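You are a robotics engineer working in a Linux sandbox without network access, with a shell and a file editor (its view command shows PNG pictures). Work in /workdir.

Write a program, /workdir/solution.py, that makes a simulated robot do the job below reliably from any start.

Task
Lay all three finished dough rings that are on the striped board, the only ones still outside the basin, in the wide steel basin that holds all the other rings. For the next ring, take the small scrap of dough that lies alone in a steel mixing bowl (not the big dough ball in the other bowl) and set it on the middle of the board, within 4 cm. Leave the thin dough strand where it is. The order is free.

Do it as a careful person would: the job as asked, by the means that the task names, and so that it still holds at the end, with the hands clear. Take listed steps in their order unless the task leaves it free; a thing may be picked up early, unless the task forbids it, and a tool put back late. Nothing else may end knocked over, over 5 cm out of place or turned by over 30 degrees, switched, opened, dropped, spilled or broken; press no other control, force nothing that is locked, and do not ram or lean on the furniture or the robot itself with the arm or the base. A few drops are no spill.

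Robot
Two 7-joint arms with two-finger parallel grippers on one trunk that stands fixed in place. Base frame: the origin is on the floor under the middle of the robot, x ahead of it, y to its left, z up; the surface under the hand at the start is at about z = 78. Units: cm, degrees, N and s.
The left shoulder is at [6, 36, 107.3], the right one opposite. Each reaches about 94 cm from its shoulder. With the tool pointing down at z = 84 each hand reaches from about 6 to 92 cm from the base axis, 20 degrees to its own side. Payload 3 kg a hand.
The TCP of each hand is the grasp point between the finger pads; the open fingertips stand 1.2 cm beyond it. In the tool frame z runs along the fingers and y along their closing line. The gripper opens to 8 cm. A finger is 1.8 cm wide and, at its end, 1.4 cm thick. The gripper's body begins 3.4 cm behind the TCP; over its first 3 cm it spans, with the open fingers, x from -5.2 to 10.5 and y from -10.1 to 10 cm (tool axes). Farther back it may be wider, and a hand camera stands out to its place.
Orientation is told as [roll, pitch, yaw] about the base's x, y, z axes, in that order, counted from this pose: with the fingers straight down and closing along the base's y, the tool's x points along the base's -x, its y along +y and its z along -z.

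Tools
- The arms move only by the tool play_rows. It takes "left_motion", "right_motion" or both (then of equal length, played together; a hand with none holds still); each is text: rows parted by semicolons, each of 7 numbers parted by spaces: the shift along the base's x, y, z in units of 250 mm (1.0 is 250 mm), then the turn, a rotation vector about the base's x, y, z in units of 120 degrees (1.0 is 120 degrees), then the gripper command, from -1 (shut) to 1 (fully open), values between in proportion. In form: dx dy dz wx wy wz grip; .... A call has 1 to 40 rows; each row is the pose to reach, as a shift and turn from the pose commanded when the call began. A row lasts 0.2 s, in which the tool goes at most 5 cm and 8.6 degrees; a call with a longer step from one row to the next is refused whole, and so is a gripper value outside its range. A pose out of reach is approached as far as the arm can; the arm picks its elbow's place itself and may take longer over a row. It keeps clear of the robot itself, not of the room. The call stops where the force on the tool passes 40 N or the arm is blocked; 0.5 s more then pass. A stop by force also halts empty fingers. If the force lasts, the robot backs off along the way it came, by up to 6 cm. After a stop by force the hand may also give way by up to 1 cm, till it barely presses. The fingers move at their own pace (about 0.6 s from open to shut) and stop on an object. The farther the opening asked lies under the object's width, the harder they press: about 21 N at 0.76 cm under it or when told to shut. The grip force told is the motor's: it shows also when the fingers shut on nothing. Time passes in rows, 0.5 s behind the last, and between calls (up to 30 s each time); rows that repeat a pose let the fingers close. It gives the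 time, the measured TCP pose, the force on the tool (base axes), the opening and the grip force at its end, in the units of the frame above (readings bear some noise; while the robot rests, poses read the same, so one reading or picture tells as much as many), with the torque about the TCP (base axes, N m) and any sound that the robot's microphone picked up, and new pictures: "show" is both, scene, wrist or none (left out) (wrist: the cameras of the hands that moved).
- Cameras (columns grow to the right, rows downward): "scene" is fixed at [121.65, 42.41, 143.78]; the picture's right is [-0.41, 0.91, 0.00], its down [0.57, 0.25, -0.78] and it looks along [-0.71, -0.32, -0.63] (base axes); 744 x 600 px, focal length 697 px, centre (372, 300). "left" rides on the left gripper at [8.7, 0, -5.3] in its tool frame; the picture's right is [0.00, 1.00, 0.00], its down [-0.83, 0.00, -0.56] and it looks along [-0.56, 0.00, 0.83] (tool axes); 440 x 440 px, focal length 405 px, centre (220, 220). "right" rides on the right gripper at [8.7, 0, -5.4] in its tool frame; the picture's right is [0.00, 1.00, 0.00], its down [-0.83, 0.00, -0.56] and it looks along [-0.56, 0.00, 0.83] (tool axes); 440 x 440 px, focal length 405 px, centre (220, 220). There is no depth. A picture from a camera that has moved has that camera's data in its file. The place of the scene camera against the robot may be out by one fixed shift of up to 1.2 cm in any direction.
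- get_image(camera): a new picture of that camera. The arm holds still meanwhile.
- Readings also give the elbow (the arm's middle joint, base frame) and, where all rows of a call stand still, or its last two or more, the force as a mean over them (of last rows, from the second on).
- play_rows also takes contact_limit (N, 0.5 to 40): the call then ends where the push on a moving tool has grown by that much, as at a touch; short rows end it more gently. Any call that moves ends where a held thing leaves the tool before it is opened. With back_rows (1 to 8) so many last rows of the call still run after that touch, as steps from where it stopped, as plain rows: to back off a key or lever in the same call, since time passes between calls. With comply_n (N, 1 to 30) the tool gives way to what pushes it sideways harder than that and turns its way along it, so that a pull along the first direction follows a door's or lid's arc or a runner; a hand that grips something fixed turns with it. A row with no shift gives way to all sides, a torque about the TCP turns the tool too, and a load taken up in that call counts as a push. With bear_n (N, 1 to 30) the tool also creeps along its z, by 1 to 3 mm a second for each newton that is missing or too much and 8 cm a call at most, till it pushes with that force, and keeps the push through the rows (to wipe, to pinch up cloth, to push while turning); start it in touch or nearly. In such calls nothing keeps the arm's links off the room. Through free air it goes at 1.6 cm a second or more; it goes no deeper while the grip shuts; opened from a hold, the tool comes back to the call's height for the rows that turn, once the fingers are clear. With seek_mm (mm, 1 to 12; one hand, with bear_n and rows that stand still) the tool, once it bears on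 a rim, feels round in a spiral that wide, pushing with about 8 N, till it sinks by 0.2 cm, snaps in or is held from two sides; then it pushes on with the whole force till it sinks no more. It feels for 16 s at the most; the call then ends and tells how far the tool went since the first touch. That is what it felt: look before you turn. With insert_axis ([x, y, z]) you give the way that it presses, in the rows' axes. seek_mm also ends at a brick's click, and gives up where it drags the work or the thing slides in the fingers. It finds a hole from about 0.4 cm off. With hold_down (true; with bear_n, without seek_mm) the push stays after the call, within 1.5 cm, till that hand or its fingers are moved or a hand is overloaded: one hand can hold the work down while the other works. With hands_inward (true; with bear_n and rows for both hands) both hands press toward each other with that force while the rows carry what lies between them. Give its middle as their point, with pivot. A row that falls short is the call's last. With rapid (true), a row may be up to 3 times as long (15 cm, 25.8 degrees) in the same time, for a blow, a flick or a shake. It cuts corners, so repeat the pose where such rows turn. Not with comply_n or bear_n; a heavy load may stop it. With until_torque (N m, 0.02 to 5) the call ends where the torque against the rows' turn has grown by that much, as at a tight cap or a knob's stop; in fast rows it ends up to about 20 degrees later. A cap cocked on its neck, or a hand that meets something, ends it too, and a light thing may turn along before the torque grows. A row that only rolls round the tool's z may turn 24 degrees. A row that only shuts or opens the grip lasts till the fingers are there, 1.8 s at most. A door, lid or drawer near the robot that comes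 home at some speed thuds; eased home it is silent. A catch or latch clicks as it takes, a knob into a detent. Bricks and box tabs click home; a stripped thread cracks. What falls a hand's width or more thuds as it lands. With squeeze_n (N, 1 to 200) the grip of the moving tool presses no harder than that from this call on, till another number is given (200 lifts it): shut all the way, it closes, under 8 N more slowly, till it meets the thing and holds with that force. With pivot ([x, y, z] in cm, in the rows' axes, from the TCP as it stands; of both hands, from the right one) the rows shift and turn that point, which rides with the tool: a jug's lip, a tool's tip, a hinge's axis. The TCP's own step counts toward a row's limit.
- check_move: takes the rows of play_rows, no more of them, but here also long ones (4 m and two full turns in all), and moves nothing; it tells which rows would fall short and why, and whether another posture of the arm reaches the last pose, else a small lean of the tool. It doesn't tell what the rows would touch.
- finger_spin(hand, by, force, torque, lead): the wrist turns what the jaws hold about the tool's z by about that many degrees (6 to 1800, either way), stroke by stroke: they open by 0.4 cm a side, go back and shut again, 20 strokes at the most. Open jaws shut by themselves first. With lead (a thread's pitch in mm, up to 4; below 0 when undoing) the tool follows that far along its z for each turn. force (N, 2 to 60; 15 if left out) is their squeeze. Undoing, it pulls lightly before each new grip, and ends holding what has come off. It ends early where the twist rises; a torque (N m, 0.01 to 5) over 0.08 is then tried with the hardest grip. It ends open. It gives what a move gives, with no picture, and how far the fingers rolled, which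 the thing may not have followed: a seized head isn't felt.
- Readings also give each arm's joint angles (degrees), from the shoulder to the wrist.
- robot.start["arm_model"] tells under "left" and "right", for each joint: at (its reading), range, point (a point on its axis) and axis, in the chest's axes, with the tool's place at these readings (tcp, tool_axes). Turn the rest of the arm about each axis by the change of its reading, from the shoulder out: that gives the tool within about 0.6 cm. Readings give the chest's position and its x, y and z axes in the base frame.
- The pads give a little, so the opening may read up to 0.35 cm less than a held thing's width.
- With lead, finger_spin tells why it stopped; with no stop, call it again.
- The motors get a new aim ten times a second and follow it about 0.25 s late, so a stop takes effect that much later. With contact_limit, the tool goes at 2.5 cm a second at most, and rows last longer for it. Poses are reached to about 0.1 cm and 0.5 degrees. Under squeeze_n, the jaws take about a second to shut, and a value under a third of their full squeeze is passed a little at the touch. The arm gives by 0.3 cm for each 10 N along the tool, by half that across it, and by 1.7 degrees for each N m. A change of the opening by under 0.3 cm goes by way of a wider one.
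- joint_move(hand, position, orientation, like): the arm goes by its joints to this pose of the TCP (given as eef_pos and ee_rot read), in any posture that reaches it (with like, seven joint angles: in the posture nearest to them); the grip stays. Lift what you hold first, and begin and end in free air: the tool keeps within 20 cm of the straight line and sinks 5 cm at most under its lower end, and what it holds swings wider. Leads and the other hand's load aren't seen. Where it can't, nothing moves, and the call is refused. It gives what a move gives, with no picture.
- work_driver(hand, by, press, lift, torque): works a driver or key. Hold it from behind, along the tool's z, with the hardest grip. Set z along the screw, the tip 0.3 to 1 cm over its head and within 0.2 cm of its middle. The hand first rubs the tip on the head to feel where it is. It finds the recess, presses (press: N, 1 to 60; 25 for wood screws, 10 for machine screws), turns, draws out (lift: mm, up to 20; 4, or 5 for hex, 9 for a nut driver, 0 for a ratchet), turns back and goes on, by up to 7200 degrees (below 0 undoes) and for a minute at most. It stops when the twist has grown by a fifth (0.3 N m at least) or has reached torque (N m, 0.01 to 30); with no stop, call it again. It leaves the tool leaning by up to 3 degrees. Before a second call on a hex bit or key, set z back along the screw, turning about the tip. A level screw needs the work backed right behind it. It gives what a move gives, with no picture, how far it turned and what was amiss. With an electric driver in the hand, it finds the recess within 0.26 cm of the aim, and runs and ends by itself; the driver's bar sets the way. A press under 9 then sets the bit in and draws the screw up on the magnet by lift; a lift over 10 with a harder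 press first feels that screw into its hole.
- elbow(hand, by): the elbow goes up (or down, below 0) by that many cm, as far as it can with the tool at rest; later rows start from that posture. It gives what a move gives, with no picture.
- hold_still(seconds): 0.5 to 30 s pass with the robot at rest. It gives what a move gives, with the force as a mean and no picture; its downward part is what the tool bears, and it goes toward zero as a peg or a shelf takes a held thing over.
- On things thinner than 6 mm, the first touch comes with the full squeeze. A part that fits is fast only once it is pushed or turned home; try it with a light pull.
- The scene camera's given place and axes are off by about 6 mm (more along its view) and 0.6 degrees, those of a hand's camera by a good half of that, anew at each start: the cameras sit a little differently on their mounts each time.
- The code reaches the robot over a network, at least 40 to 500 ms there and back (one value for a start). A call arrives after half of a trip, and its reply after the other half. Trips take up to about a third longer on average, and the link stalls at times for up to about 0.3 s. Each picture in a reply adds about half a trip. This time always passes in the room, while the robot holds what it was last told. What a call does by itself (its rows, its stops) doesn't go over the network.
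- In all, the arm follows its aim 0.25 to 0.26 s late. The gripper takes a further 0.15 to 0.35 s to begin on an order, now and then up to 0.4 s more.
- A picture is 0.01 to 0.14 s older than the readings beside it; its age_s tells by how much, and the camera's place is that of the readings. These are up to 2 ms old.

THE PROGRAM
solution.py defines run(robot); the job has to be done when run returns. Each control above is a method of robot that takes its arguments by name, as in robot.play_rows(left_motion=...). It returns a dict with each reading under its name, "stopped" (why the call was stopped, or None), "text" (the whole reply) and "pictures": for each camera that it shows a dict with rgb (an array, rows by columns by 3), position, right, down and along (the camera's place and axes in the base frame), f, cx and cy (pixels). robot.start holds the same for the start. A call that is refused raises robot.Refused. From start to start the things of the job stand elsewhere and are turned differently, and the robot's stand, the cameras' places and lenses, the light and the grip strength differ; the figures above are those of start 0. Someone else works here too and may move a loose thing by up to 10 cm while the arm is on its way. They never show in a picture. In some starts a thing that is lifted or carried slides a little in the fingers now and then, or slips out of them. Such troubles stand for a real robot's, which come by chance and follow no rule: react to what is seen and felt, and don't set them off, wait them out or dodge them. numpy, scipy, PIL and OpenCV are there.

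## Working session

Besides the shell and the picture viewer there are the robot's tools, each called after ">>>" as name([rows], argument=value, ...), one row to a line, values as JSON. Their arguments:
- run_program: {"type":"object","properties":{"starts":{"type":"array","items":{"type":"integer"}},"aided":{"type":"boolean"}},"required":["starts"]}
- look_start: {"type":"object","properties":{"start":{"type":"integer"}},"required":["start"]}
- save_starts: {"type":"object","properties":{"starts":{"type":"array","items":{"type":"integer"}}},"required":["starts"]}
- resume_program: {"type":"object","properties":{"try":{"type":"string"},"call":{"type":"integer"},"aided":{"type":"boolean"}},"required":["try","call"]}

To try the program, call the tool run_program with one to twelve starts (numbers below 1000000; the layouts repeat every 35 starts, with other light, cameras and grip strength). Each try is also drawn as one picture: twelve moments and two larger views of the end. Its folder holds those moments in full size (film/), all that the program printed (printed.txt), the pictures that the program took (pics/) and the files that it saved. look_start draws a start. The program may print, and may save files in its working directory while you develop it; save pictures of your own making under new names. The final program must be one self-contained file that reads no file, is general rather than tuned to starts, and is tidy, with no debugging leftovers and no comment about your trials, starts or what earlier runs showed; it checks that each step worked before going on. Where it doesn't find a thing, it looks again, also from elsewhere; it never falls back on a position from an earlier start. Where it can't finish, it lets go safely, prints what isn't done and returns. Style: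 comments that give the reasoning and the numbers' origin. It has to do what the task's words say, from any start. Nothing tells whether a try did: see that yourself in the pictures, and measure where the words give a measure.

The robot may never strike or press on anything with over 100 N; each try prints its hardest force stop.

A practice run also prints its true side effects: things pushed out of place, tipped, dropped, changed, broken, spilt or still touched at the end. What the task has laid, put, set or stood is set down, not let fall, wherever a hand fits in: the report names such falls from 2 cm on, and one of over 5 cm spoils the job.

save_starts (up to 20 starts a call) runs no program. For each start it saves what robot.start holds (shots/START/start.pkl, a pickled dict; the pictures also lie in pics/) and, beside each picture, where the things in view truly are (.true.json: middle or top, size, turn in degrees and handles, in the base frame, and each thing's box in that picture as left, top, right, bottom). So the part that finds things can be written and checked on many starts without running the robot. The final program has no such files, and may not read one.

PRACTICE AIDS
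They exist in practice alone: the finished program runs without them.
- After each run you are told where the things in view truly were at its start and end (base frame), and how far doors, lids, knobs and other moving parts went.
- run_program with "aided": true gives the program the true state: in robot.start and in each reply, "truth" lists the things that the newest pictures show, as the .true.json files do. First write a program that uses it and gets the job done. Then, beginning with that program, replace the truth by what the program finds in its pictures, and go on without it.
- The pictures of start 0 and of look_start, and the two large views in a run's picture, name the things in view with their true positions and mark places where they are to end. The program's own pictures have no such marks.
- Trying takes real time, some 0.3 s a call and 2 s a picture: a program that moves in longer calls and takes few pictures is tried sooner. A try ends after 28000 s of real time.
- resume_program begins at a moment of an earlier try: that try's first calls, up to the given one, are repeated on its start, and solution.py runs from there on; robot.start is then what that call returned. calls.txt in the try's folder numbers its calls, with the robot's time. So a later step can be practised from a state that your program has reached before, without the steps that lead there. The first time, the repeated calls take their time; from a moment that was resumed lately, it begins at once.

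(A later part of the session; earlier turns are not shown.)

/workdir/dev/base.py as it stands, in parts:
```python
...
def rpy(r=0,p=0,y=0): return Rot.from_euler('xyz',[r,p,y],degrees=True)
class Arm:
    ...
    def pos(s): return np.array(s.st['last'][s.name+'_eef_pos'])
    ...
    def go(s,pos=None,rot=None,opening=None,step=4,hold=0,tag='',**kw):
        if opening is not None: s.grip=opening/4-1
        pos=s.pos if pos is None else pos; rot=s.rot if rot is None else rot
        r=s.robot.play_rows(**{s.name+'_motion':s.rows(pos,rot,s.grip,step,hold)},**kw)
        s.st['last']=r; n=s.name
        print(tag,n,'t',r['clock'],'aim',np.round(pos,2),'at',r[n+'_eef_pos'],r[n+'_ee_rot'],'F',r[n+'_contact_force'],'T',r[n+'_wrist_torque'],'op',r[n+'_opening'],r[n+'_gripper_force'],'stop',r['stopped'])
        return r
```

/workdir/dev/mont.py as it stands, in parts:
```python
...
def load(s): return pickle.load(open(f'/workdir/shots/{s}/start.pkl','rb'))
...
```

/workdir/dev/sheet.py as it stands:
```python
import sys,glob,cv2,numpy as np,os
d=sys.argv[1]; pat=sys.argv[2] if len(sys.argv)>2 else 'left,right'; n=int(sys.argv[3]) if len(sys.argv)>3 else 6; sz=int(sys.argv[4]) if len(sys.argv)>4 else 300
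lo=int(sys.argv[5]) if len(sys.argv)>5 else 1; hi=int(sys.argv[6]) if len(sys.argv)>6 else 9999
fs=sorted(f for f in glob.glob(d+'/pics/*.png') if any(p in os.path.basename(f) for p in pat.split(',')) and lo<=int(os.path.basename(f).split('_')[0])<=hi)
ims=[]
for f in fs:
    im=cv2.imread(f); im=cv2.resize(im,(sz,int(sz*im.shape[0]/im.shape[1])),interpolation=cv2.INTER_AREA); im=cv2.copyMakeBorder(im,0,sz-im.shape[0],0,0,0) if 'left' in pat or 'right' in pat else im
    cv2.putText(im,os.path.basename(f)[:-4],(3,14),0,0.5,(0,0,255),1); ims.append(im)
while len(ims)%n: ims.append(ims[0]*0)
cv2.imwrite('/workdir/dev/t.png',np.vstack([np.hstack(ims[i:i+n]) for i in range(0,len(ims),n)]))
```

View /workdir/dev/t.png

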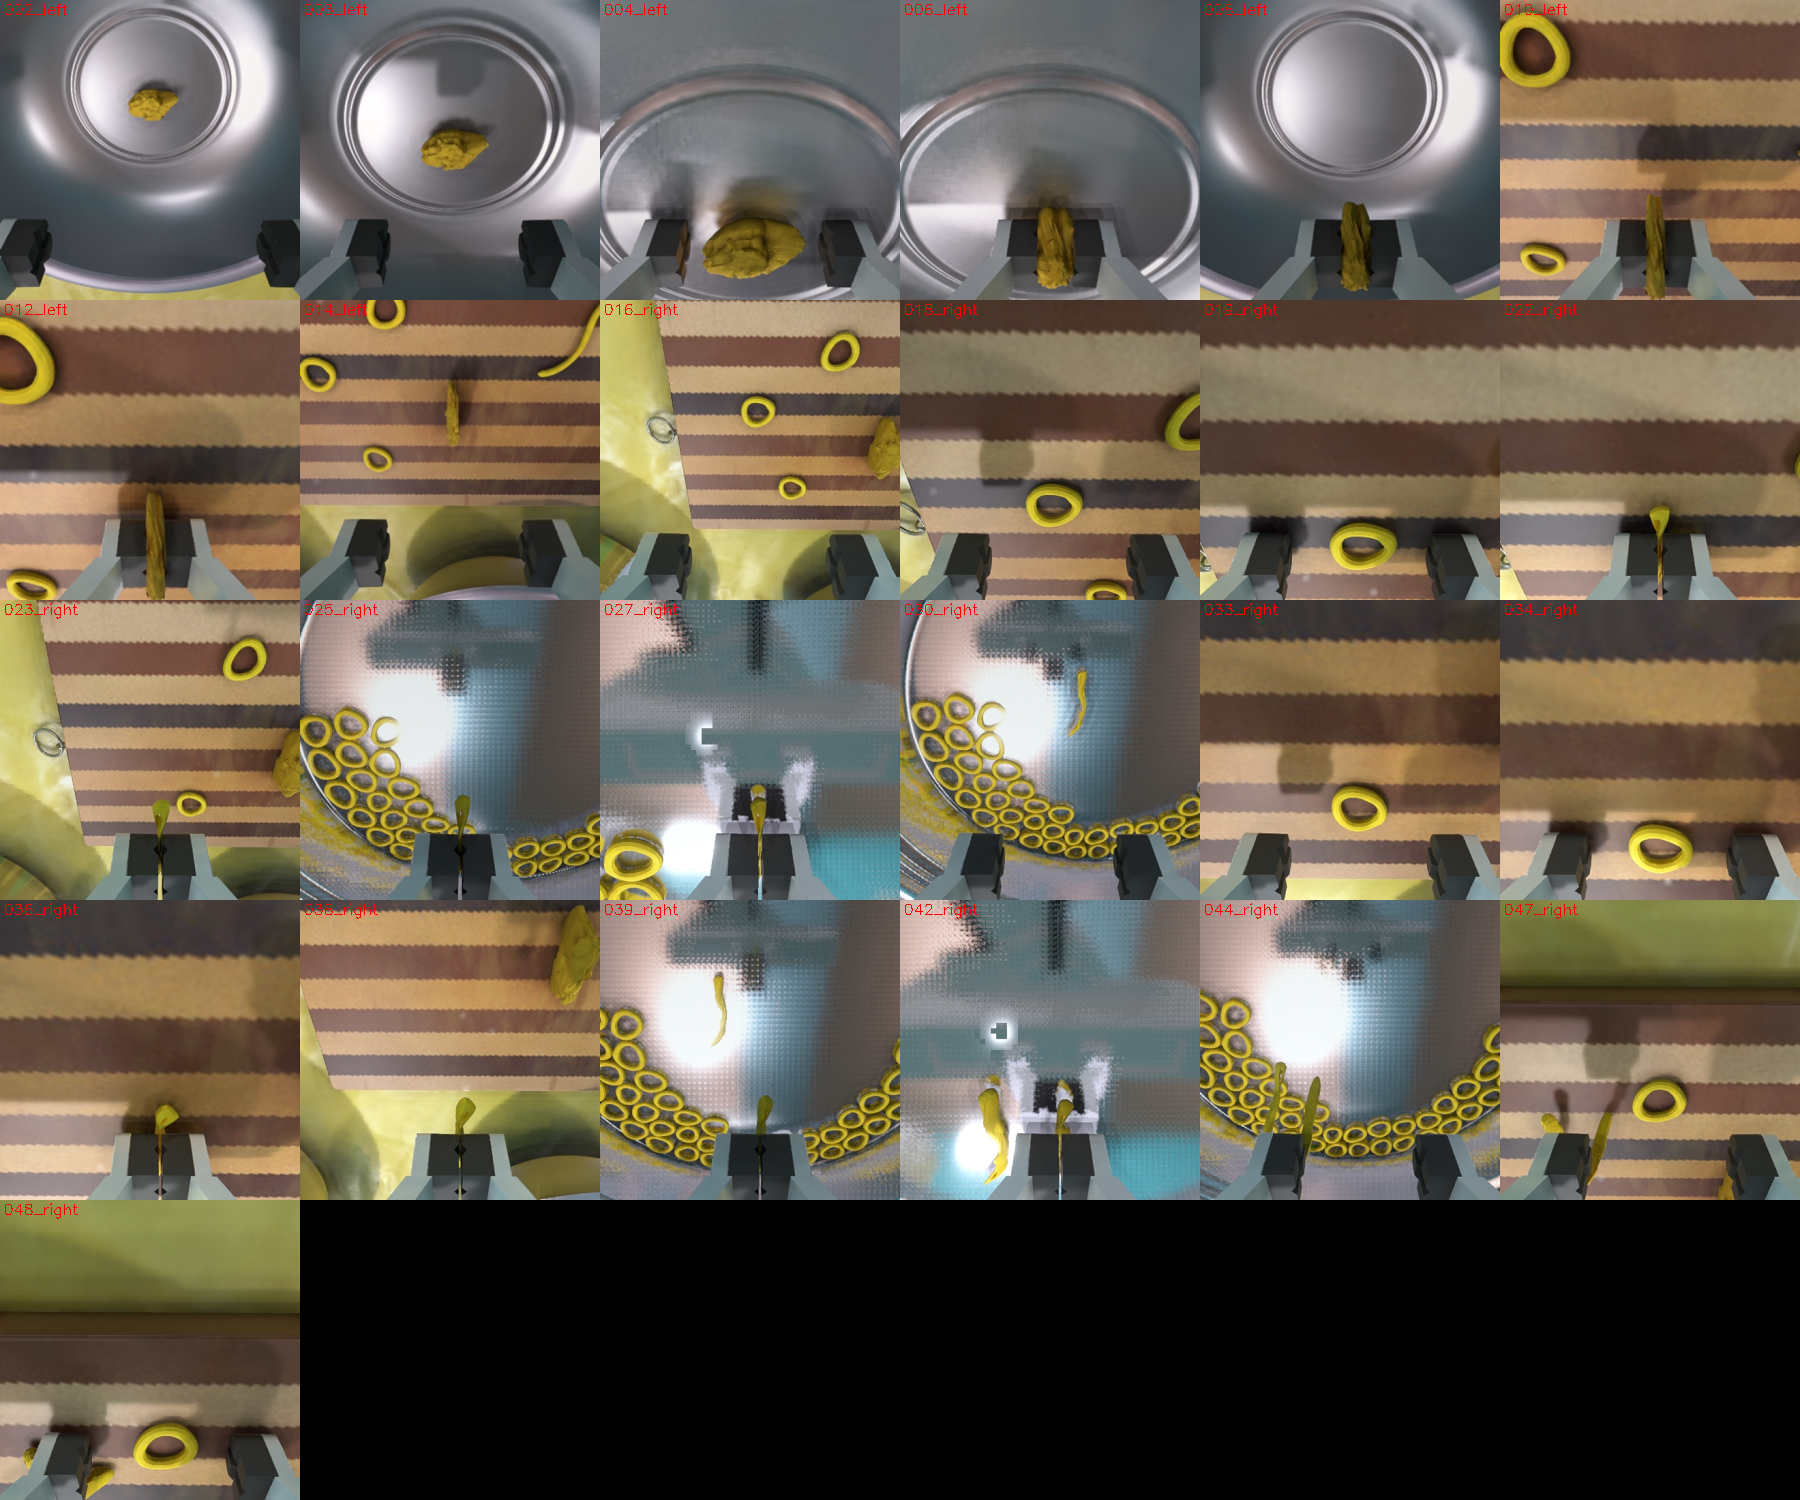

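```bash
cd /workdir; cat > dev/geo.py <<'E'
import json,pickle,numpy as np,cv2
def loadpic(d,name):
    p=json.load(open(f'{d}/pics/{name}.json'))
    p={k:(np.array(v) if isinstance(v,list) else v) for k,v in p.items()}
    p['rgb']=cv2.imread(f'{d}/pics/{name}.png')[:,:,::-1].copy(); return p
def proj(p,P):
    P=np.asarray(P,float)-p['position']; w=P@p['along']
    return p['cx']-.5+p['f']*(P@p['right'])/w, p['cy']-.5+p['f']*(P@p['down'])/w
def ortho(p,z,x0,x1,y0,y1,k):
    xs=np.arange(x0,x1-1e-6,1/k); ys=np.arange(y0,y1-1e-6,1/k)
    X,Y=np.meshgrid(xs,ys,indexing='ij')
    u,v=proj(p,np.stack([X,Y,np.full_like(X,z)],-1))
    return cv2.remap(p['rgb'],u.astype('f4'),v.astype('f4'),cv2.INTER_LINEAR)
def truth(s):
    T={};seen=set()
    for c in ['scene','left','right']:
        for t in json.load(open(f'/workdir/shots/{s}/pics/000_{c}.true.json'))['things']:
            k=(t['name'],tuple(t.get('centre',t.get('top'))))
            if k in seen: continue
            seen.add(k); T.setdefault(t['name'],[]).append(t)
    return T
E
python3 - <<'E'
import sys; sys.path.insert(0,'dev')
from geo import *
d='runs/003_start0'
ims=[]
for n,c in [('016_right',(42,19)),('018_right',(42,19)),('019_right',(42,19)),('016_right',(49,22)),('033_right',(49,22)),('016_right',(38,24)),('047_right',(38,24)),('002_left',(71.2,33.1))]:
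    im=ortho(loadpic(d,n),79.8 if 'right' in n else 79.2,c[0]-2.5,c[0]+2.5,c[1]-2.5,c[1]+2.5,44)
    for i in range(1,5): im[int((i+.0)*44)-0,:]//=2; im[:,int(i*44)]//=2
    ims.append(im)
top=np.hstack(ims)
a=cv2.resize(loadpic(d,'019_right')['rgb'][300:],None,fx=2,fy=2); b=cv2.resize(loadpic(d,'022_right')['rgb'][300:],None,fx=2,fy=2)
cv2.imwrite('dev/t.png',np.vstack([top,np.hstack([a,b])])[:,:,::-1])
# colours
def hsv(rgb): return cv2.cvtColor(np.uint8([[rgb]]).astype('f4')/255,cv2.COLOR_RGB2HSV)[0,0]
for s in range(0,40,2):
    p=pickle.load(open(f'shots/{s}/start.pkl','rb'))['pictures']['scene']; T=truth(s)
    b=[t for t in T['striped board'] if 'top' in t][0]['top']; sc=T['dough scrap'][0]['centre']
    def col(P,r=1):
        u,v=proj(p,P); u=int(round(u));v=int(round(v))
        if not(2<u<740 and 2<v<597): return None
        h=hsv(np.median(p['rgb'][v-r:v+r+1,u-r:u+r+1].reshape(-1,3),0)); return f'{h[0]:.0f}/{h[1]:.2f}/{h[2]:.2f}'
    o=ortho(p,79.6,b[0]-8,b[0]+3,b[1]-2,b[1]+4,5).reshape(-1,3); h=cv2.cvtColor(o[None].astype('f4')/255,cv2.COLOR_RGB2HSV)[0]; h[:,0]=(h[:,0]+180)%360-180
    print(s,'scrap',col(sc),'cloth',col([45,b[1]-22,78]),col([88,b[1]-14,78]),'board hue',np.percentile(h[:,0],[2,50,98]).round(),'sat',np.percentile(h[:,1],[2,50,98]).round(2))
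E
```

```text
0 scrap 47/0.79/0.58 cloth 56/0.42/0.76 54/0.49/0.81 board hue [15. 30. 36.] sat [0.23 0.49 0.58]
2 scrap 48/0.72/0.64 cloth 216/0.22/0.60 54/0.48/0.84 board hue [ 5. 29. 35.] sat [0.2  0.5  0.66]
4 scrap 22/0.12/0.25 cloth 52/0.53/0.57 51/0.57/0.63 board hue [19. 30. 35.] sat [0.35 0.56 0.69]
6 scrap 80/0.06/0.20 cloth 288/0.05/0.38 51/0.55/0.69 board hue [16. 29. 35.] sat [0.3  0.58 0.7 ]
8 scrap 45/0.80/0.62 cloth 52/0.50/0.67 50/0.57/0.76 board hue [17. 29. 34.] sat [0.28 0.53 0.64]
10 scrap 46/0.75/0.75 cloth 53/0.49/0.71 51/0.49/0.80 board hue [ 8. 28. 34.] sat [0.23 0.51 0.64]
12 scrap 43/0.75/0.74 cloth 198/0.07/0.58 49/0.60/0.86 board hue [19. 29. 34.] sat [0.37 0.59 0.69]
14 scrap 48/0.76/0.70 cloth 56/0.42/0.65 53/0.53/0.74 board hue [16. 30. 36.] sat [0.26 0.53 0.67]
16 scrap 48/0.78/0.58 cloth 59/0.44/0.65 None board hue [11. 31. 36.] sat [0.2  0.47 0.6 ]
18 scrap 60/0.03/0.27 cloth 51/0.51/0.48 49/0.60/0.66 board hue [17. 28. 34.] sat [0.34 0.6  0.77]
20 scrap 60/0.06/0.21 cloth 54/0.47/0.67 51/0.57/0.78 board hue [15. 29. 35.] sat [0.28 0.57 0.71]
22 scrap 43/0.80/0.41 cloth 13/0.08/0.42 48/0.56/0.89 board hue [18. 28. 33.] sat [0.35 0.58 0.69]
24 scrap 48/0.73/0.62 cloth 57/0.42/0.60 55/0.46/0.69 board hue [ 6. 29. 34.] sat [0.2  0.46 0.62]
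26 scrap 47/0.73/0.65 cloth 55/0.50/0.69 52/0.52/0.77 board hue [12. 28. 34.] sat [0.24 0.53 0.65]
28 scrap 50/0.71/0.58 cloth 62/0.45/0.66 58/0.52/0.71 board hue [13. 32. 40.] sat [0.14 0.45 0.59]
30 scrap 42/0.79/0.79 cloth 46/0.55/0.72 45/0.59/0.79 board hue [14. 26. 31.] sat [0.34 0.58 0.71]
32 scrap 41/0.51/0.32 cloth 203/0.05/0.60 52/0.57/0.76 board hue [19. 30. 35.] sat [0.33 0.59 0.73]
34 scrap 45/0.79/0.63 cloth 52/0.48/0.65 52/0.51/0.71 board hue [15. 29. 34.] sat [0.26 0.52 0.64]
36 scrap 47/0.86/0.55 cloth 203/0.10/0.83 55/0.50/0.81 board hue [18. 32. 38.] sat [0.24 0.51 0.63]
38 scrap 44/0.82/0.42 cloth 64/0.16/0.33 50/0.44/0.62 board hue [12. 26. 32.] sat [0.3  0.53 0.64]
```

View /workdir/dev/t.png

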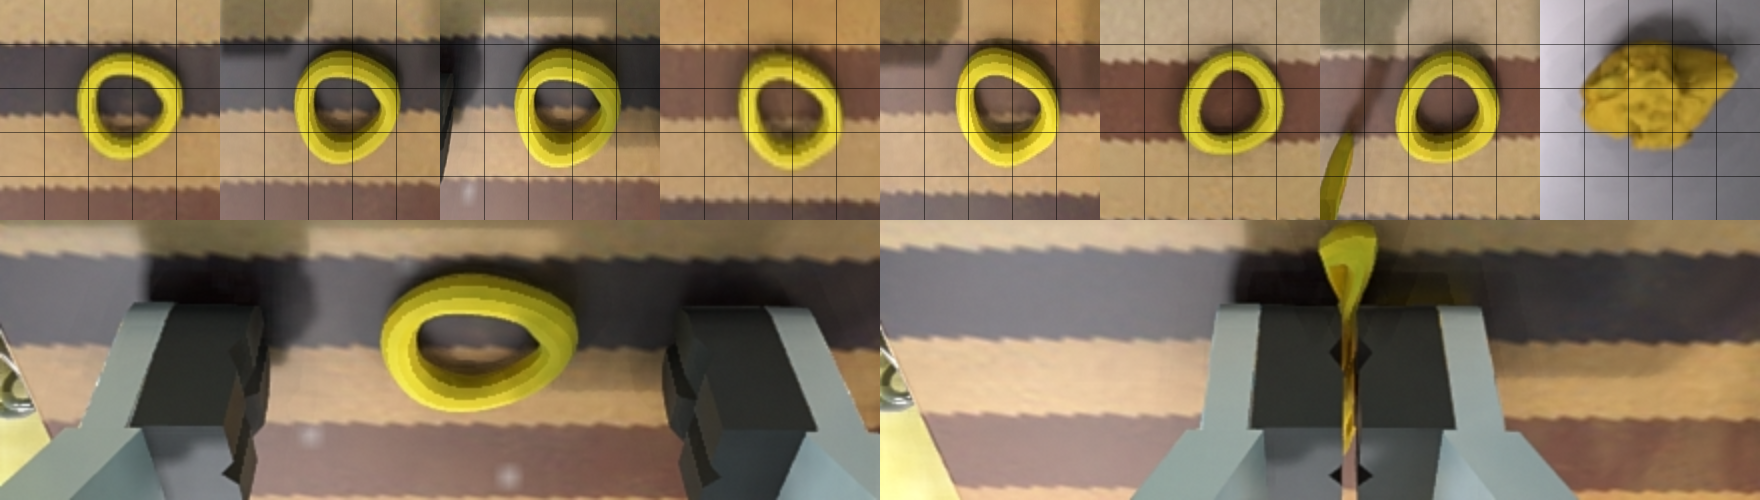

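```bash
cd /workdir; cat dev/base.py > solution.py; cat >> solution.py <<'E'
def run(robot):
    st={'last':robot.start}
    L,R=Arm(robot,'left',st),Arm(robot,'right',st)
    T=robot.start['truth']
    scrap=np.array([t for t in T if t['name']=='dough scrap'][0]['centre'])
    rings=[np.array(t['centre']) for t in T if t['name']=='dough ring' and t['centre'][2]>79.5][:3]
    basin=np.array([t for t in T if t['name']=='wide steel basin'][0]['centre'])
    board=np.array([t for t in T if t['name']=='striped board' and 'top' in t][0]['top'])
    L.go([45,50,108])
    for i,g in enumerate(rings):
        R.go([*g[:2],90],rpy(),opening=4)
        R.go([*g[:2],82],hold=2)
        r=R.go([*g[:2],80],step=.5,contact_limit=2)
        R.go([*g[:2],R.pos[2]+.08],hold=1,show='wrist')
        r=R.go(opening=[2.15,1.95,1.75][i],hold=3,show='wrist')
        R.go([*g[:2],90],step=2,show='wrist')
        p=basin[:2]+[-3,5*(i-1)]
        R.go([*p,90],show='wrist')
        R.go([*p,81])
        r=R.go([*p,79],step=.5,contact_limit=2,show='wrist')
        R.go(opening=4,hold=2); r=R.go([*p,89],show='wrist')
        print([ (t['centre'],t['corners'],t['top_z']) for t in r['truth'] if t['name']=='dough ring' and np.hypot(*(np.array(t['centre'][:2])-p))<3])
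    R.go([45,-30,110])
    L.go([*scrap[:2],92],rpy(y=-90),opening=4.5,show='wrist')
    L.go([*scrap[:2],82],hold=2)
    r=L.go([*scrap[:2],79],step=.5,contact_limit=3)
    L.go(L.pos+[0,0,.1],show='wrist')
    r=L.go(opening=1.8,hold=3,show='wrist')
    L.go([*scrap[:2],90],step=2,show='wrist')
    L.go([*board[:2],90]); L.go([*board[:2],83],show='wrist')
    r=L.go([*board[:2],80],step=.5,contact_limit=2,show='wrist')
    L.go(opening=5,hold=2); L.go([*board[:2],90],show='both')
E
```

```text
(no output)
```

>>> run_program(starts=[0], aided=true)

```text
start 0: the program ran to its end; ended at 101 s after 46 calls; force stops 0; side effects: none; picture: runs/004_start0/film.png
truly, at the start (base frame, cm): dough scrap middle [71.2, 33.1, 79.2]; striped board top [44.0, 28.0, 79.6], turned 90.0 degrees; dough ring middle [42.0, 19.0, 79.8]; basin top [68.7, -7.5, 78.4], turned 90.0 degrees; dough ring middle [49.0, 22.0, 79.8]; dough ring middle [38.0, 24.0, 79.8]; hanging ring middle [44.3, 11.5, 78.5], turned to -0.4 degrees (shut -1.0, open 100.0); dough strand middle [38.9, 37.0, 79.8]; striped board middle [44.0, 27.7, 78.8], turned 90.0 degrees; wide steel basin middle [68.7, -7.5, 82.0], turned 90.0 degrees; dough ring middle [66.7, -16.4, 78.6]; dough ring middle [67.7, 6.4, 78.6]; dough ring middle [68.8, 4.1, 78.6]; dough ring middle [66.1, -18.8, 78.6]; dough ring middle [70.1, 6.0, 78.6]; dough ring middle [66.6, -21.3, 78.6]
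truly, at the end (base frame, cm): dough scrap middle [43.8, 28.2, 80.4]; striped board top [44.0, 28.0, 79.6], turned 90.0 degrees; dough ring middle [42.0, 19.0, 79.8]; basin top [68.7, -7.5, 78.4], turned 90.0 degrees; dough ring middle [65.8, -7.6, 78.6]; dough ring middle [65.6, -2.5, 78.6]; striped board middle [44.0, 27.7, 78.8], turned 90.0 degrees; dough strand middle [38.9, 37.0, 79.8]; hanging ring middle [44.3, 11.5, 78.5], turned to -0.4 degrees (shut -1.0, open 100.0); steel mixing bowl middle [71.0, 33.0, 82.1], turned 90.0 degrees; steel mixing bowl middle [56.0, 57.5, 82.1], turned 90.0 degrees; dough ball middle [56.5, 57.0, 80.5]; wide steel basin middle [52.5, -44.8, 82.0], turned 90.0 degrees; dough ring middle [67.7, 6.4, 78.6]; dough ring middle [68.8, 4.1, 78.6]; dough ring middle [71.7, 4.0, 78.6]
truly, parts that move: hanging ring turns from -1 (shut) to 100 (open) degrees: -0.4 at the start, -0.4 to -0.2 on the way, -0.4 at the end
l changed by as much as was asked; the commanded pose now lies on the row's line, as far along as the tool got
 right t 70.6 aim [65.7  -2.48 79.63] at [65.7, -2.48, 79.63] [0.0, 0.0, 0.0] F [-0.4, 0.0, -0.3] T [-0.02, 0.05, -0.01] op 4.03 0.0 stop None
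 right t 72.1 aim [65.7 -2.5 89. ] at [65.71, -2.68, 88.94] [0.0, 0.0, 0.0] F [0.9, 0.0, -0.2] T [0.0, 0.02, -0.01] op 4.03 0.1 stop None
[([65.6, -2.5, 78.6], [[64.4, -1.9, 78.8], [64.4, -2.9, 78.8], [66.9, -3.1, 78.7], [66.5, -1.8, 78.4]], 78.9)]
 right t 75.3 aim [ 45 -30 110] at [44.95, -30.01, 109.99] [0.2, -0.1, 0.0] F [0.7, 0.6, 0.4] T [-0.03, -0.04, -0.01] op 4.03 0.0 stop None
 left t 78.7 aim [71.2 33.1 92. ] at [71.13, 33.09, 92.05] [-0.2, 0.0, -90.1] F [0.5, -0.3, 0.6] T [-0.02, 0.0, -0.01] op 4.52 0.1 stop None
 left t 80.7 aim [71.2 33.1 82. ] at [71.22, 33.21, 82.13] [0.0, 0.0, -89.9] F [0.0, 0.7, -0.1] T [-0.02, 0.0, -0.01] op 4.52 0.1 stop None
 left t 83.2 aim [71.2 33.1 79. ] at [71.16, 32.96, 79.61] [0.0, 0.0, -89.9] F [0.4, 0.6, 0.5] T [0.05, -0.02, 0.0] op 4.52 0.2 stop stopped in row 7 (left hand): the force on the tool changed by as much as was asked; the commanded pose now lies on the row's line, as far along as the tool got
 left t 84.3 aim [71.16 32.96 79.71] at [71.17, 32.97, 79.72] [0.0, 0.0, -89.9] F [0.6, -0.3, 0.7] T [-0.01, -0.02, -0.02] op 4.49 0.0 stop None
 left t 86.6 aim [71.17 32.97 79.72] at [71.17, 32.97, 79.72] [0.0, 0.0, -89.9] F [-0.6, -0.1, 0.2] T [-0.01, -0.01, 0.02] op 1.83 1.0 stop None
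 left t 88.9 aim [71.2 33.1 90. ] at [71.16, 33.18, 89.93] [0.0, 0.0, -89.8] F [0.1, 0.4, -0.6] T [-0.02, 0.05, 0.05] op 1.82 0.1 stop None
 left t 92.1 aim [44. 28. 90.] at [44.05, 27.88, 89.97] [-0.1, 0.0, -89.9] F [0.2, -0.6, -0.1] T [0.0, 0.02, 0.0] op 1.82 1.1 stop None
 left t 94.2 aim [44. 28. 83.] at [44.05, 28.17, 83.12] [0.0, 0.0, -89.8] F [0.2, -0.4, -0.8] T [-0.01, -0.01, -0.02] op 1.82 0.4 stop None
 left t 96.6 aim [44. 28. 80.] at [43.97, 27.99, 80.84] [-0.1, 0.0, -89.9] F [0.5, 0.4, 1.2] T [0.02, -0.01, 0.0] op 1.82 0.5 stop stopped in row 7 (left hand): the force on the tool changed by as much as was asked; the commanded pose now lies on the row's line, as far along as the tool got
 left t 98.8 aim [43.97 27.99 80.84] at [43.96, 27.99, 80.83] [-0.1, 0.0, -89.9] F [-0.1, 0.3, -0.3] T [0.02, 0.05, -0.01] op 5.02 0.0 stop None
 left t 100.2 aim [44. 28. 90.] at [43.93, 27.98, 89.98] [0.0, -0.1, -89.8] F [0.0, -0.2, -0.7] T [-0.03, 0.03, 0.0] op 5.02 0.2 stop None
```

```bash
cd /workdir; d=$(ls -d runs/* | tail -1); python3 dev/sheet.py $d left,right 6 300
```

```text
(no output)
```

View /workdir/dev/t.png

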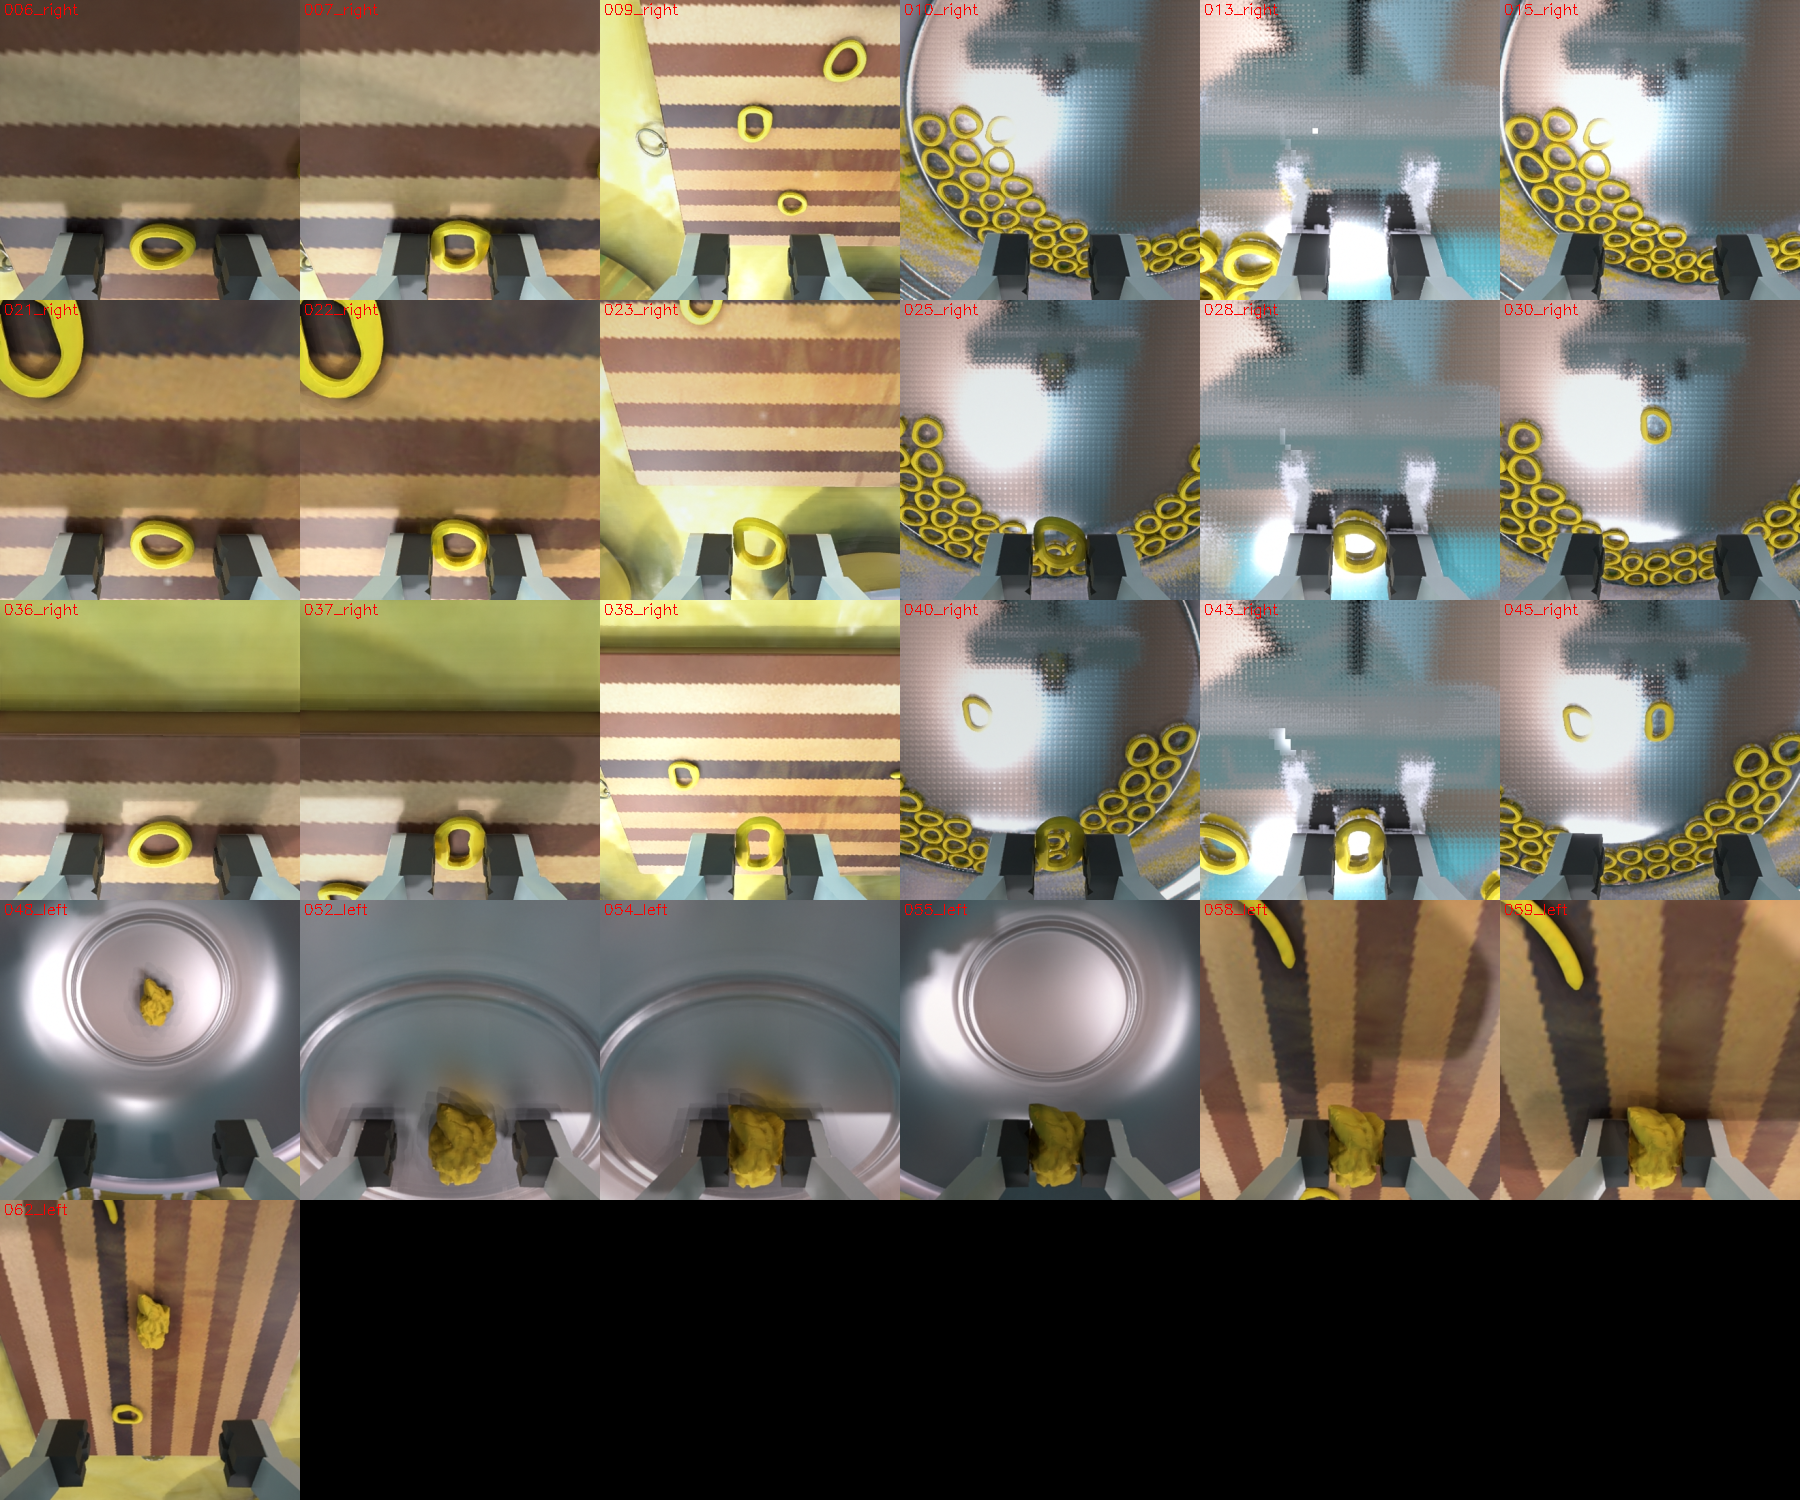

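```bash
cd /workdir; grep -E "^ right t|^\[" runs/004_start0/printed.txt | cut -c1-150 | head -22; python3 - <<'E'
import sys; sys.path.insert(0,'dev')
from geo import *
d='runs/004_start0'
ims=[]
for n,c,z in [('006_right',(42,19.3),79.8),('007_right',(42,19.3),79.8),('009_right',(42,19.3),79.8),('021_right',(49,22.3),79.8),('022_right',(49,22.3),79.8),('030_right',(65.7,-7.2),78.6),('037_right',(38,24.3),79.8),('045_right',(65.6,-2.2),78.6)]:
    im=ortho(loadpic(d,n),z,c[0]-2,c[0]+2,c[1]-2,c[1]+2,100)
    for i in range(1,8): im[int(i*50),:]//=2; im[:,int(i*50)]//=2
    ims.append(im)
cv2.imwrite('dev/t.png',np.vstack([np.hstack(ims[:4]),np.hstack(ims[4:])])[:,:,::-1])
E
```

```text
 right t 4.0 aim [42. 19. 90.] at [42.07, 19.0, 89.98] [-0.2, 0.1, 0.0] F [0.3, 0.9, 1.3] T [0.03, 0.02, 0.0] op 3.99 0.1 stop None
 right t 5.8 aim [42. 19. 82.] at [42.0, 18.86, 81.94] [0.0, 0.0, 0.0] F [0.7, 0.5, 0.3] T [0.01, -0.02, 0.0] op 3.99 0.1 stop None
 right t 7.5 aim [42. 19. 80.] at [42.04, 19.12, 80.83] [0.0, 0.0, 0.0] F [-0.7, -0.2, 0.2] T [-0.01, -0.01, -0.02] op 3.99 0.1 stop stopped in row 4 
 right t 8.8 aim [42.   19.   80.91] at [41.96, 18.92, 80.91] [0.0, 0.0, 0.0] F [-0.9, 0.5, -0.4] T [-0.02, -0.01, 0.03] op 3.99 0.0 stop None
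 right t 11.8 aim [41.96 18.92 80.91] at [41.97, 18.93, 80.9] [0.0, 0.0, 0.0] F [0.6, 0.1, -0.6] T [0.01, 0.02, 0.01] op 2.16 0.1 stop None
 right t 13.9 aim [42. 19. 90.] at [41.9, 19.06, 90.21] [0.0, 0.0, 0.0] F [-0.4, -0.9, -0.3] T [-0.02, 0.01, 0.03] op 2.16 0.1 stop None
 right t 17.0 aim [ 65.7 -12.5  90. ] at [65.63, -12.73, 89.79] [0.1, 0.1, 0.1] F [-0.7, 1.1, 0.4] T [-0.02, 0.06, -0.01] op 2.16 0.2 stop None
 right t 18.7 aim [ 65.7 -12.5  81. ] at [65.72, -12.29, 81.12] [0.0, 0.0, 0.0] F [-0.4, -0.2, 0.6] T [0.01, 0.01, -0.03] op 2.16 0.1 stop None
 right t 20.7 aim [ 65.7 -12.5  79. ] at [65.78, -12.44, 79.6] [0.0, 0.0, 0.0] F [-0.5, -0.7, 0.5] T [0.01, 0.03, 0.03] op 2.16 0.1 stop stopped in ro
 right t 22.8 aim [ 65.78 -12.44  79.6 ] at [65.77, -12.44, 79.6] [0.0, 0.0, 0.0] F [-0.7, 0.0, 0.1] T [0.01, -0.03, -0.01] op 4.02 0.0 stop None
 right t 24.3 aim [ 65.7 -12.5  89. ] at [65.81, -12.54, 89.14] [0.0, 0.0, 0.0] F [0.3, -0.5, 0.0] T [0.02, 0.01, -0.01] op 4.02 0.1 stop None
[]
 right t 27.3 aim [49. 22. 90.] at [48.87, 21.98, 89.85] [-0.2, -0.1, -0.1] F [0.7, 0.4, -0.5] T [0.01, 0.02, 0.0] op 4.02 0.1 stop None
 right t 29.0 aim [49. 22. 82.] at [48.94, 22.2, 82.09] [0.0, 0.0, 0.0] F [-1.1, 1.1, -0.5] T [-0.03, -0.01, -0.01] op 4.02 0.1 stop None
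 right t 30.8 aim [49. 22. 80.] at [49.01, 22.08, 80.82] [0.0, 0.0, 0.0] F [1.0, 1.0, 1.8] T [-0.04, -0.04, -0.04] op 4.02 0.0 stop stopped in row 5 (
 right t 32.1 aim [49.  22.  80.9] at [49.04, 21.94, 80.93] [0.0, 0.0, 0.0] F [0.5, -0.1, -0.4] T [0.02, -0.04, 0.02] op 4.02 0.1 stop None
 right t 34.4 aim [49.04 21.94 80.93] at [49.03, 21.94, 80.91] [0.0, 0.0, 0.0] F [0.1, 0.1, 0.5] T [0.03, 0.04, 0.0] op 1.93 0.2 stop None
 right t 36.4 aim [49. 22. 90.] at [49.17, 21.82, 89.99] [0.0, 0.0, 0.0] F [-0.4, 0.7, -0.2] T [-0.03, -0.01, 0.02] op 1.93 0.0 stop None
 right t 40.0 aim [65.7 -7.5 90. ] at [65.29, -7.25, 90.11] [0.0, 0.0, 0.0] F [0.2, 0.5, 0.4] T [0.01, -0.02, 0.02] op 1.93 0.0 stop None
 right t 42.5 aim [65.7 -7.5 81. ] at [65.92, -7.61, 80.92] [0.0, 0.0, 0.0] F [-0.2, -0.5, 0.3] T [0.0, 0.01, 0.01] op 1.93 0.1 stop None
 right t 44.3 aim [65.7 -7.5 79. ] at [65.86, -7.57, 79.63] [0.0, 0.0, 0.0] F [-0.4, 0.8, 0.9] T [-0.01, 0.01, -0.01] op 1.93 0.3 stop stopped in row 
 right t 46.4 aim [65.86 -7.57 79.63] at [65.87, -7.57, 79.63] [0.0, 0.0, 0.0] F [0.2, -0.1, 0.0] T [0.01, 0.0, -0.02] op 4.02 0.1 stop None
```

View /workdir/dev/t.png

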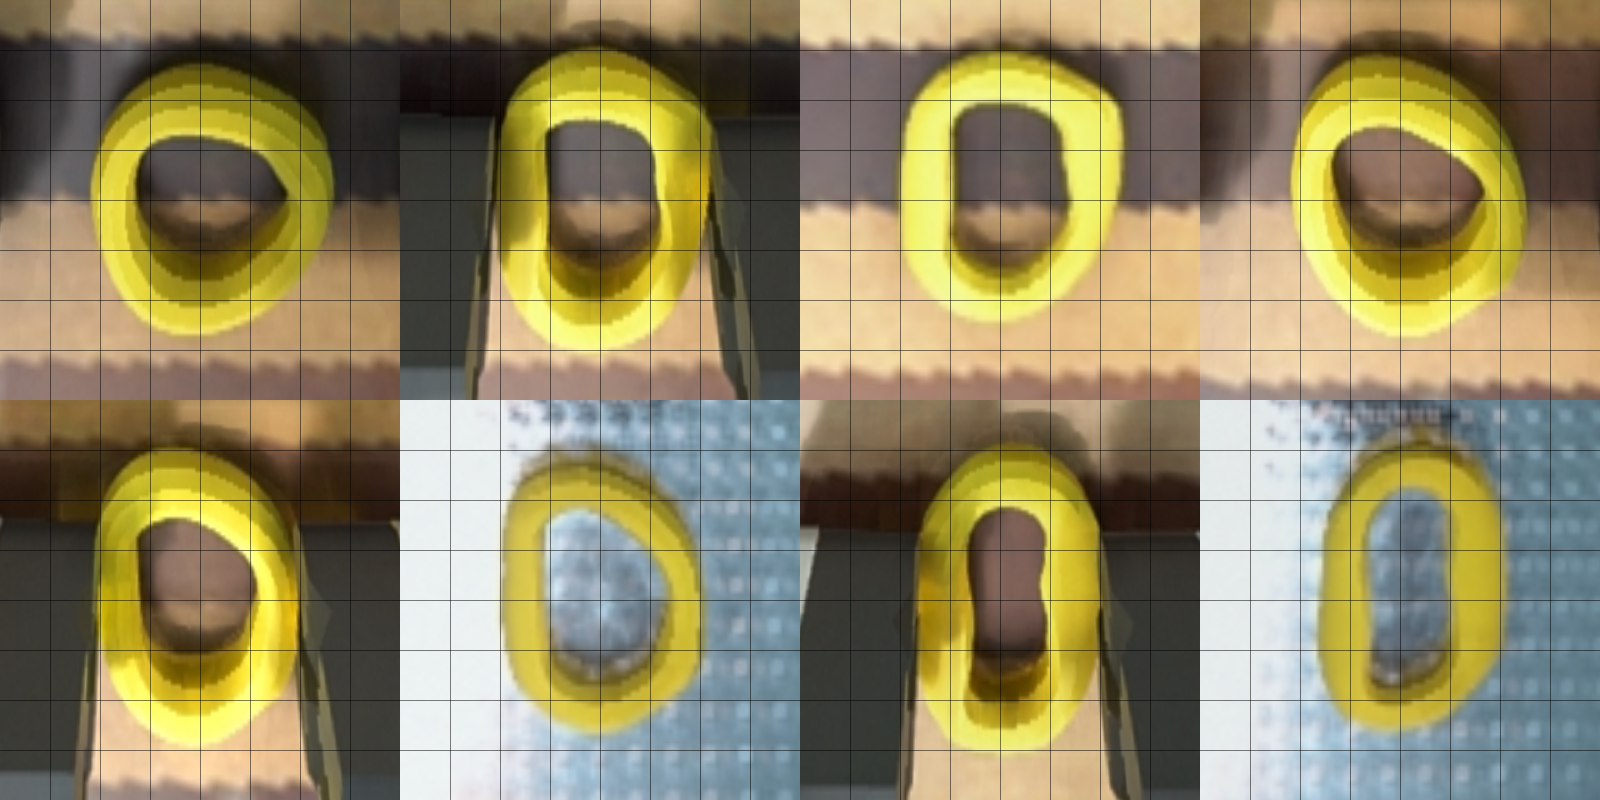

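```bash
cd /workdir; cat dev/base.py > solution.py; cat >> solution.py <<'E'
LOG=[]
def run(robot):
    try: job(robot)
    finally: pickle.dump(LOG,open('log.pkl','wb'))
def job(robot):
    st={'last':robot.start}
    L,R=Arm(robot,'left',st),Arm(robot,'right',st)
    K={}
    def note(r,tag):
        LOG.append((tag,r))
        for t in r['truth']:
            if 'centre' not in t: continue
            c=np.array(t['centre']); n=t['name']
            if n in('dough scrap','striped board','dough strand'):
                if n in K and np.linalg.norm(K[n]-c)>.3: print('CHANGE',tag,n,K[n],c,t.get('yaw'))
                K[n]=c
            if n in('wide steel basin','steel mixing bowl'):
                l=K.setdefault(n,[]); j=[i for i,o in enumerate(l) if np.linalg.norm(o-c)<12]
                if not j: l.append(c)
                else:
                    if np.linalg.norm(l[j[0]]-c)>.3: print('CHANGE',tag,n,l[j[0]],c,t.get('yaw'))
                    l[j[0]]=c
        return [np.array(t['centre']) for t in r['truth'] if t['name']=='dough ring']
    def near(l,g): return min(l,key=lambda c:np.linalg.norm(c[:2]-g[:2])) if l else g
    note(robot.start,'start')
    L.go([36,25,120],opening=4); R.go([36,-25,120],opening=4)
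    r=robot.play_rows(left_motion='0 0 0 0 0 0 0',right_motion='0 0 0 0 0 0 0',show='both'); st['last']=r
    rings=[c for c in note(r,'survey') if c[2]>79.5][:3]
    print(rings)
    L.go([36,45,120])
    for i,g in enumerate(rings):
        g2=near(note(R.go([*g[:2],91],rpy(),opening=4,hold=1,show='wrist'),'ring_high'),g)
        if np.linalg.norm(g2-g)>.3: print('CHANGE ring',g,g2)
        g=g2
        R.go([*g[:2],82.5],hold=1)
        r=R.go([*g[:2],80],step=.5,contact_limit=2)
        g2=near(note(R.go([*g[:2],R.pos[2]+.05],hold=1,show='wrist'),'ring_low'),g)
        if np.linalg.norm(g2-g)>.3: print('CHANGE ring low',g,g2)
        r=R.go(opening=[2.05,1.95,1.9][i],hold=3)
        R.go([*g[:2],81.8],step=.25)
        note(R.go([*g[:2],84],step=2,show='wrist'),'ring_lift')
        R.go([*g[:2],89.5])
        basin=min(K['wide steel basin'],key=lambda c:-c[0])
        p=basin[:2]+[3.6*(i-1),0]
        note(R.go([*p,89.5],show='wrist'),'basin_high')
        basin=min(K['wide steel basin'],key=lambda c:-c[0])
        p=basin[:2]+[3.6*(i-1),0]
        R.go([*p,81])
        r=R.go([*p,79],step=.5,contact_limit=2,show='wrist'); note(r,'basin_low')
        R.go(opening=3.5,hold=2); r=R.go([*p,89],show='wrist'); l=note(r,'basin_after')
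        print('RING',i,near(l,p),p)
    R.go([36,-30,115])
    scrap=K['dough scrap']
    note(L.go([scrap[0]-10,scrap[1],104],rpy(),opening=4,show='wrist'),'bowl_high');scrap=K['dough scrap']
    note(L.go([*scrap[:2],91],rpy(y=-90),opening=4,show='wrist'),'scrap_high');scrap=K['dough scrap']
    L.go([*scrap[:2],84],hold=1)
    r=L.go([*scrap[:2],79],step=.5,contact_limit=3)
    note(L.go(L.pos+[0,0,.1],show='wrist'),'scrap_low')
    r=L.go(opening=1.8,hold=3)
    note(L.go([*scrap[:2],90],step=2,show='wrist'),'scrap_lift')
    board=K['striped board']
    note(L.go([*board[:2],90],show='wrist'),'board_high'); board=K['striped board']; L.go([*board[:2],82.5])
    r=L.go([*board[:2],80],step=.5,contact_limit=2)
    L.go(opening=4,hold=2); L.go([*board[:2],90]); note(L.go([36,25,115],rpy(),show='both'),'end')
E
```

```text
(no output)
```

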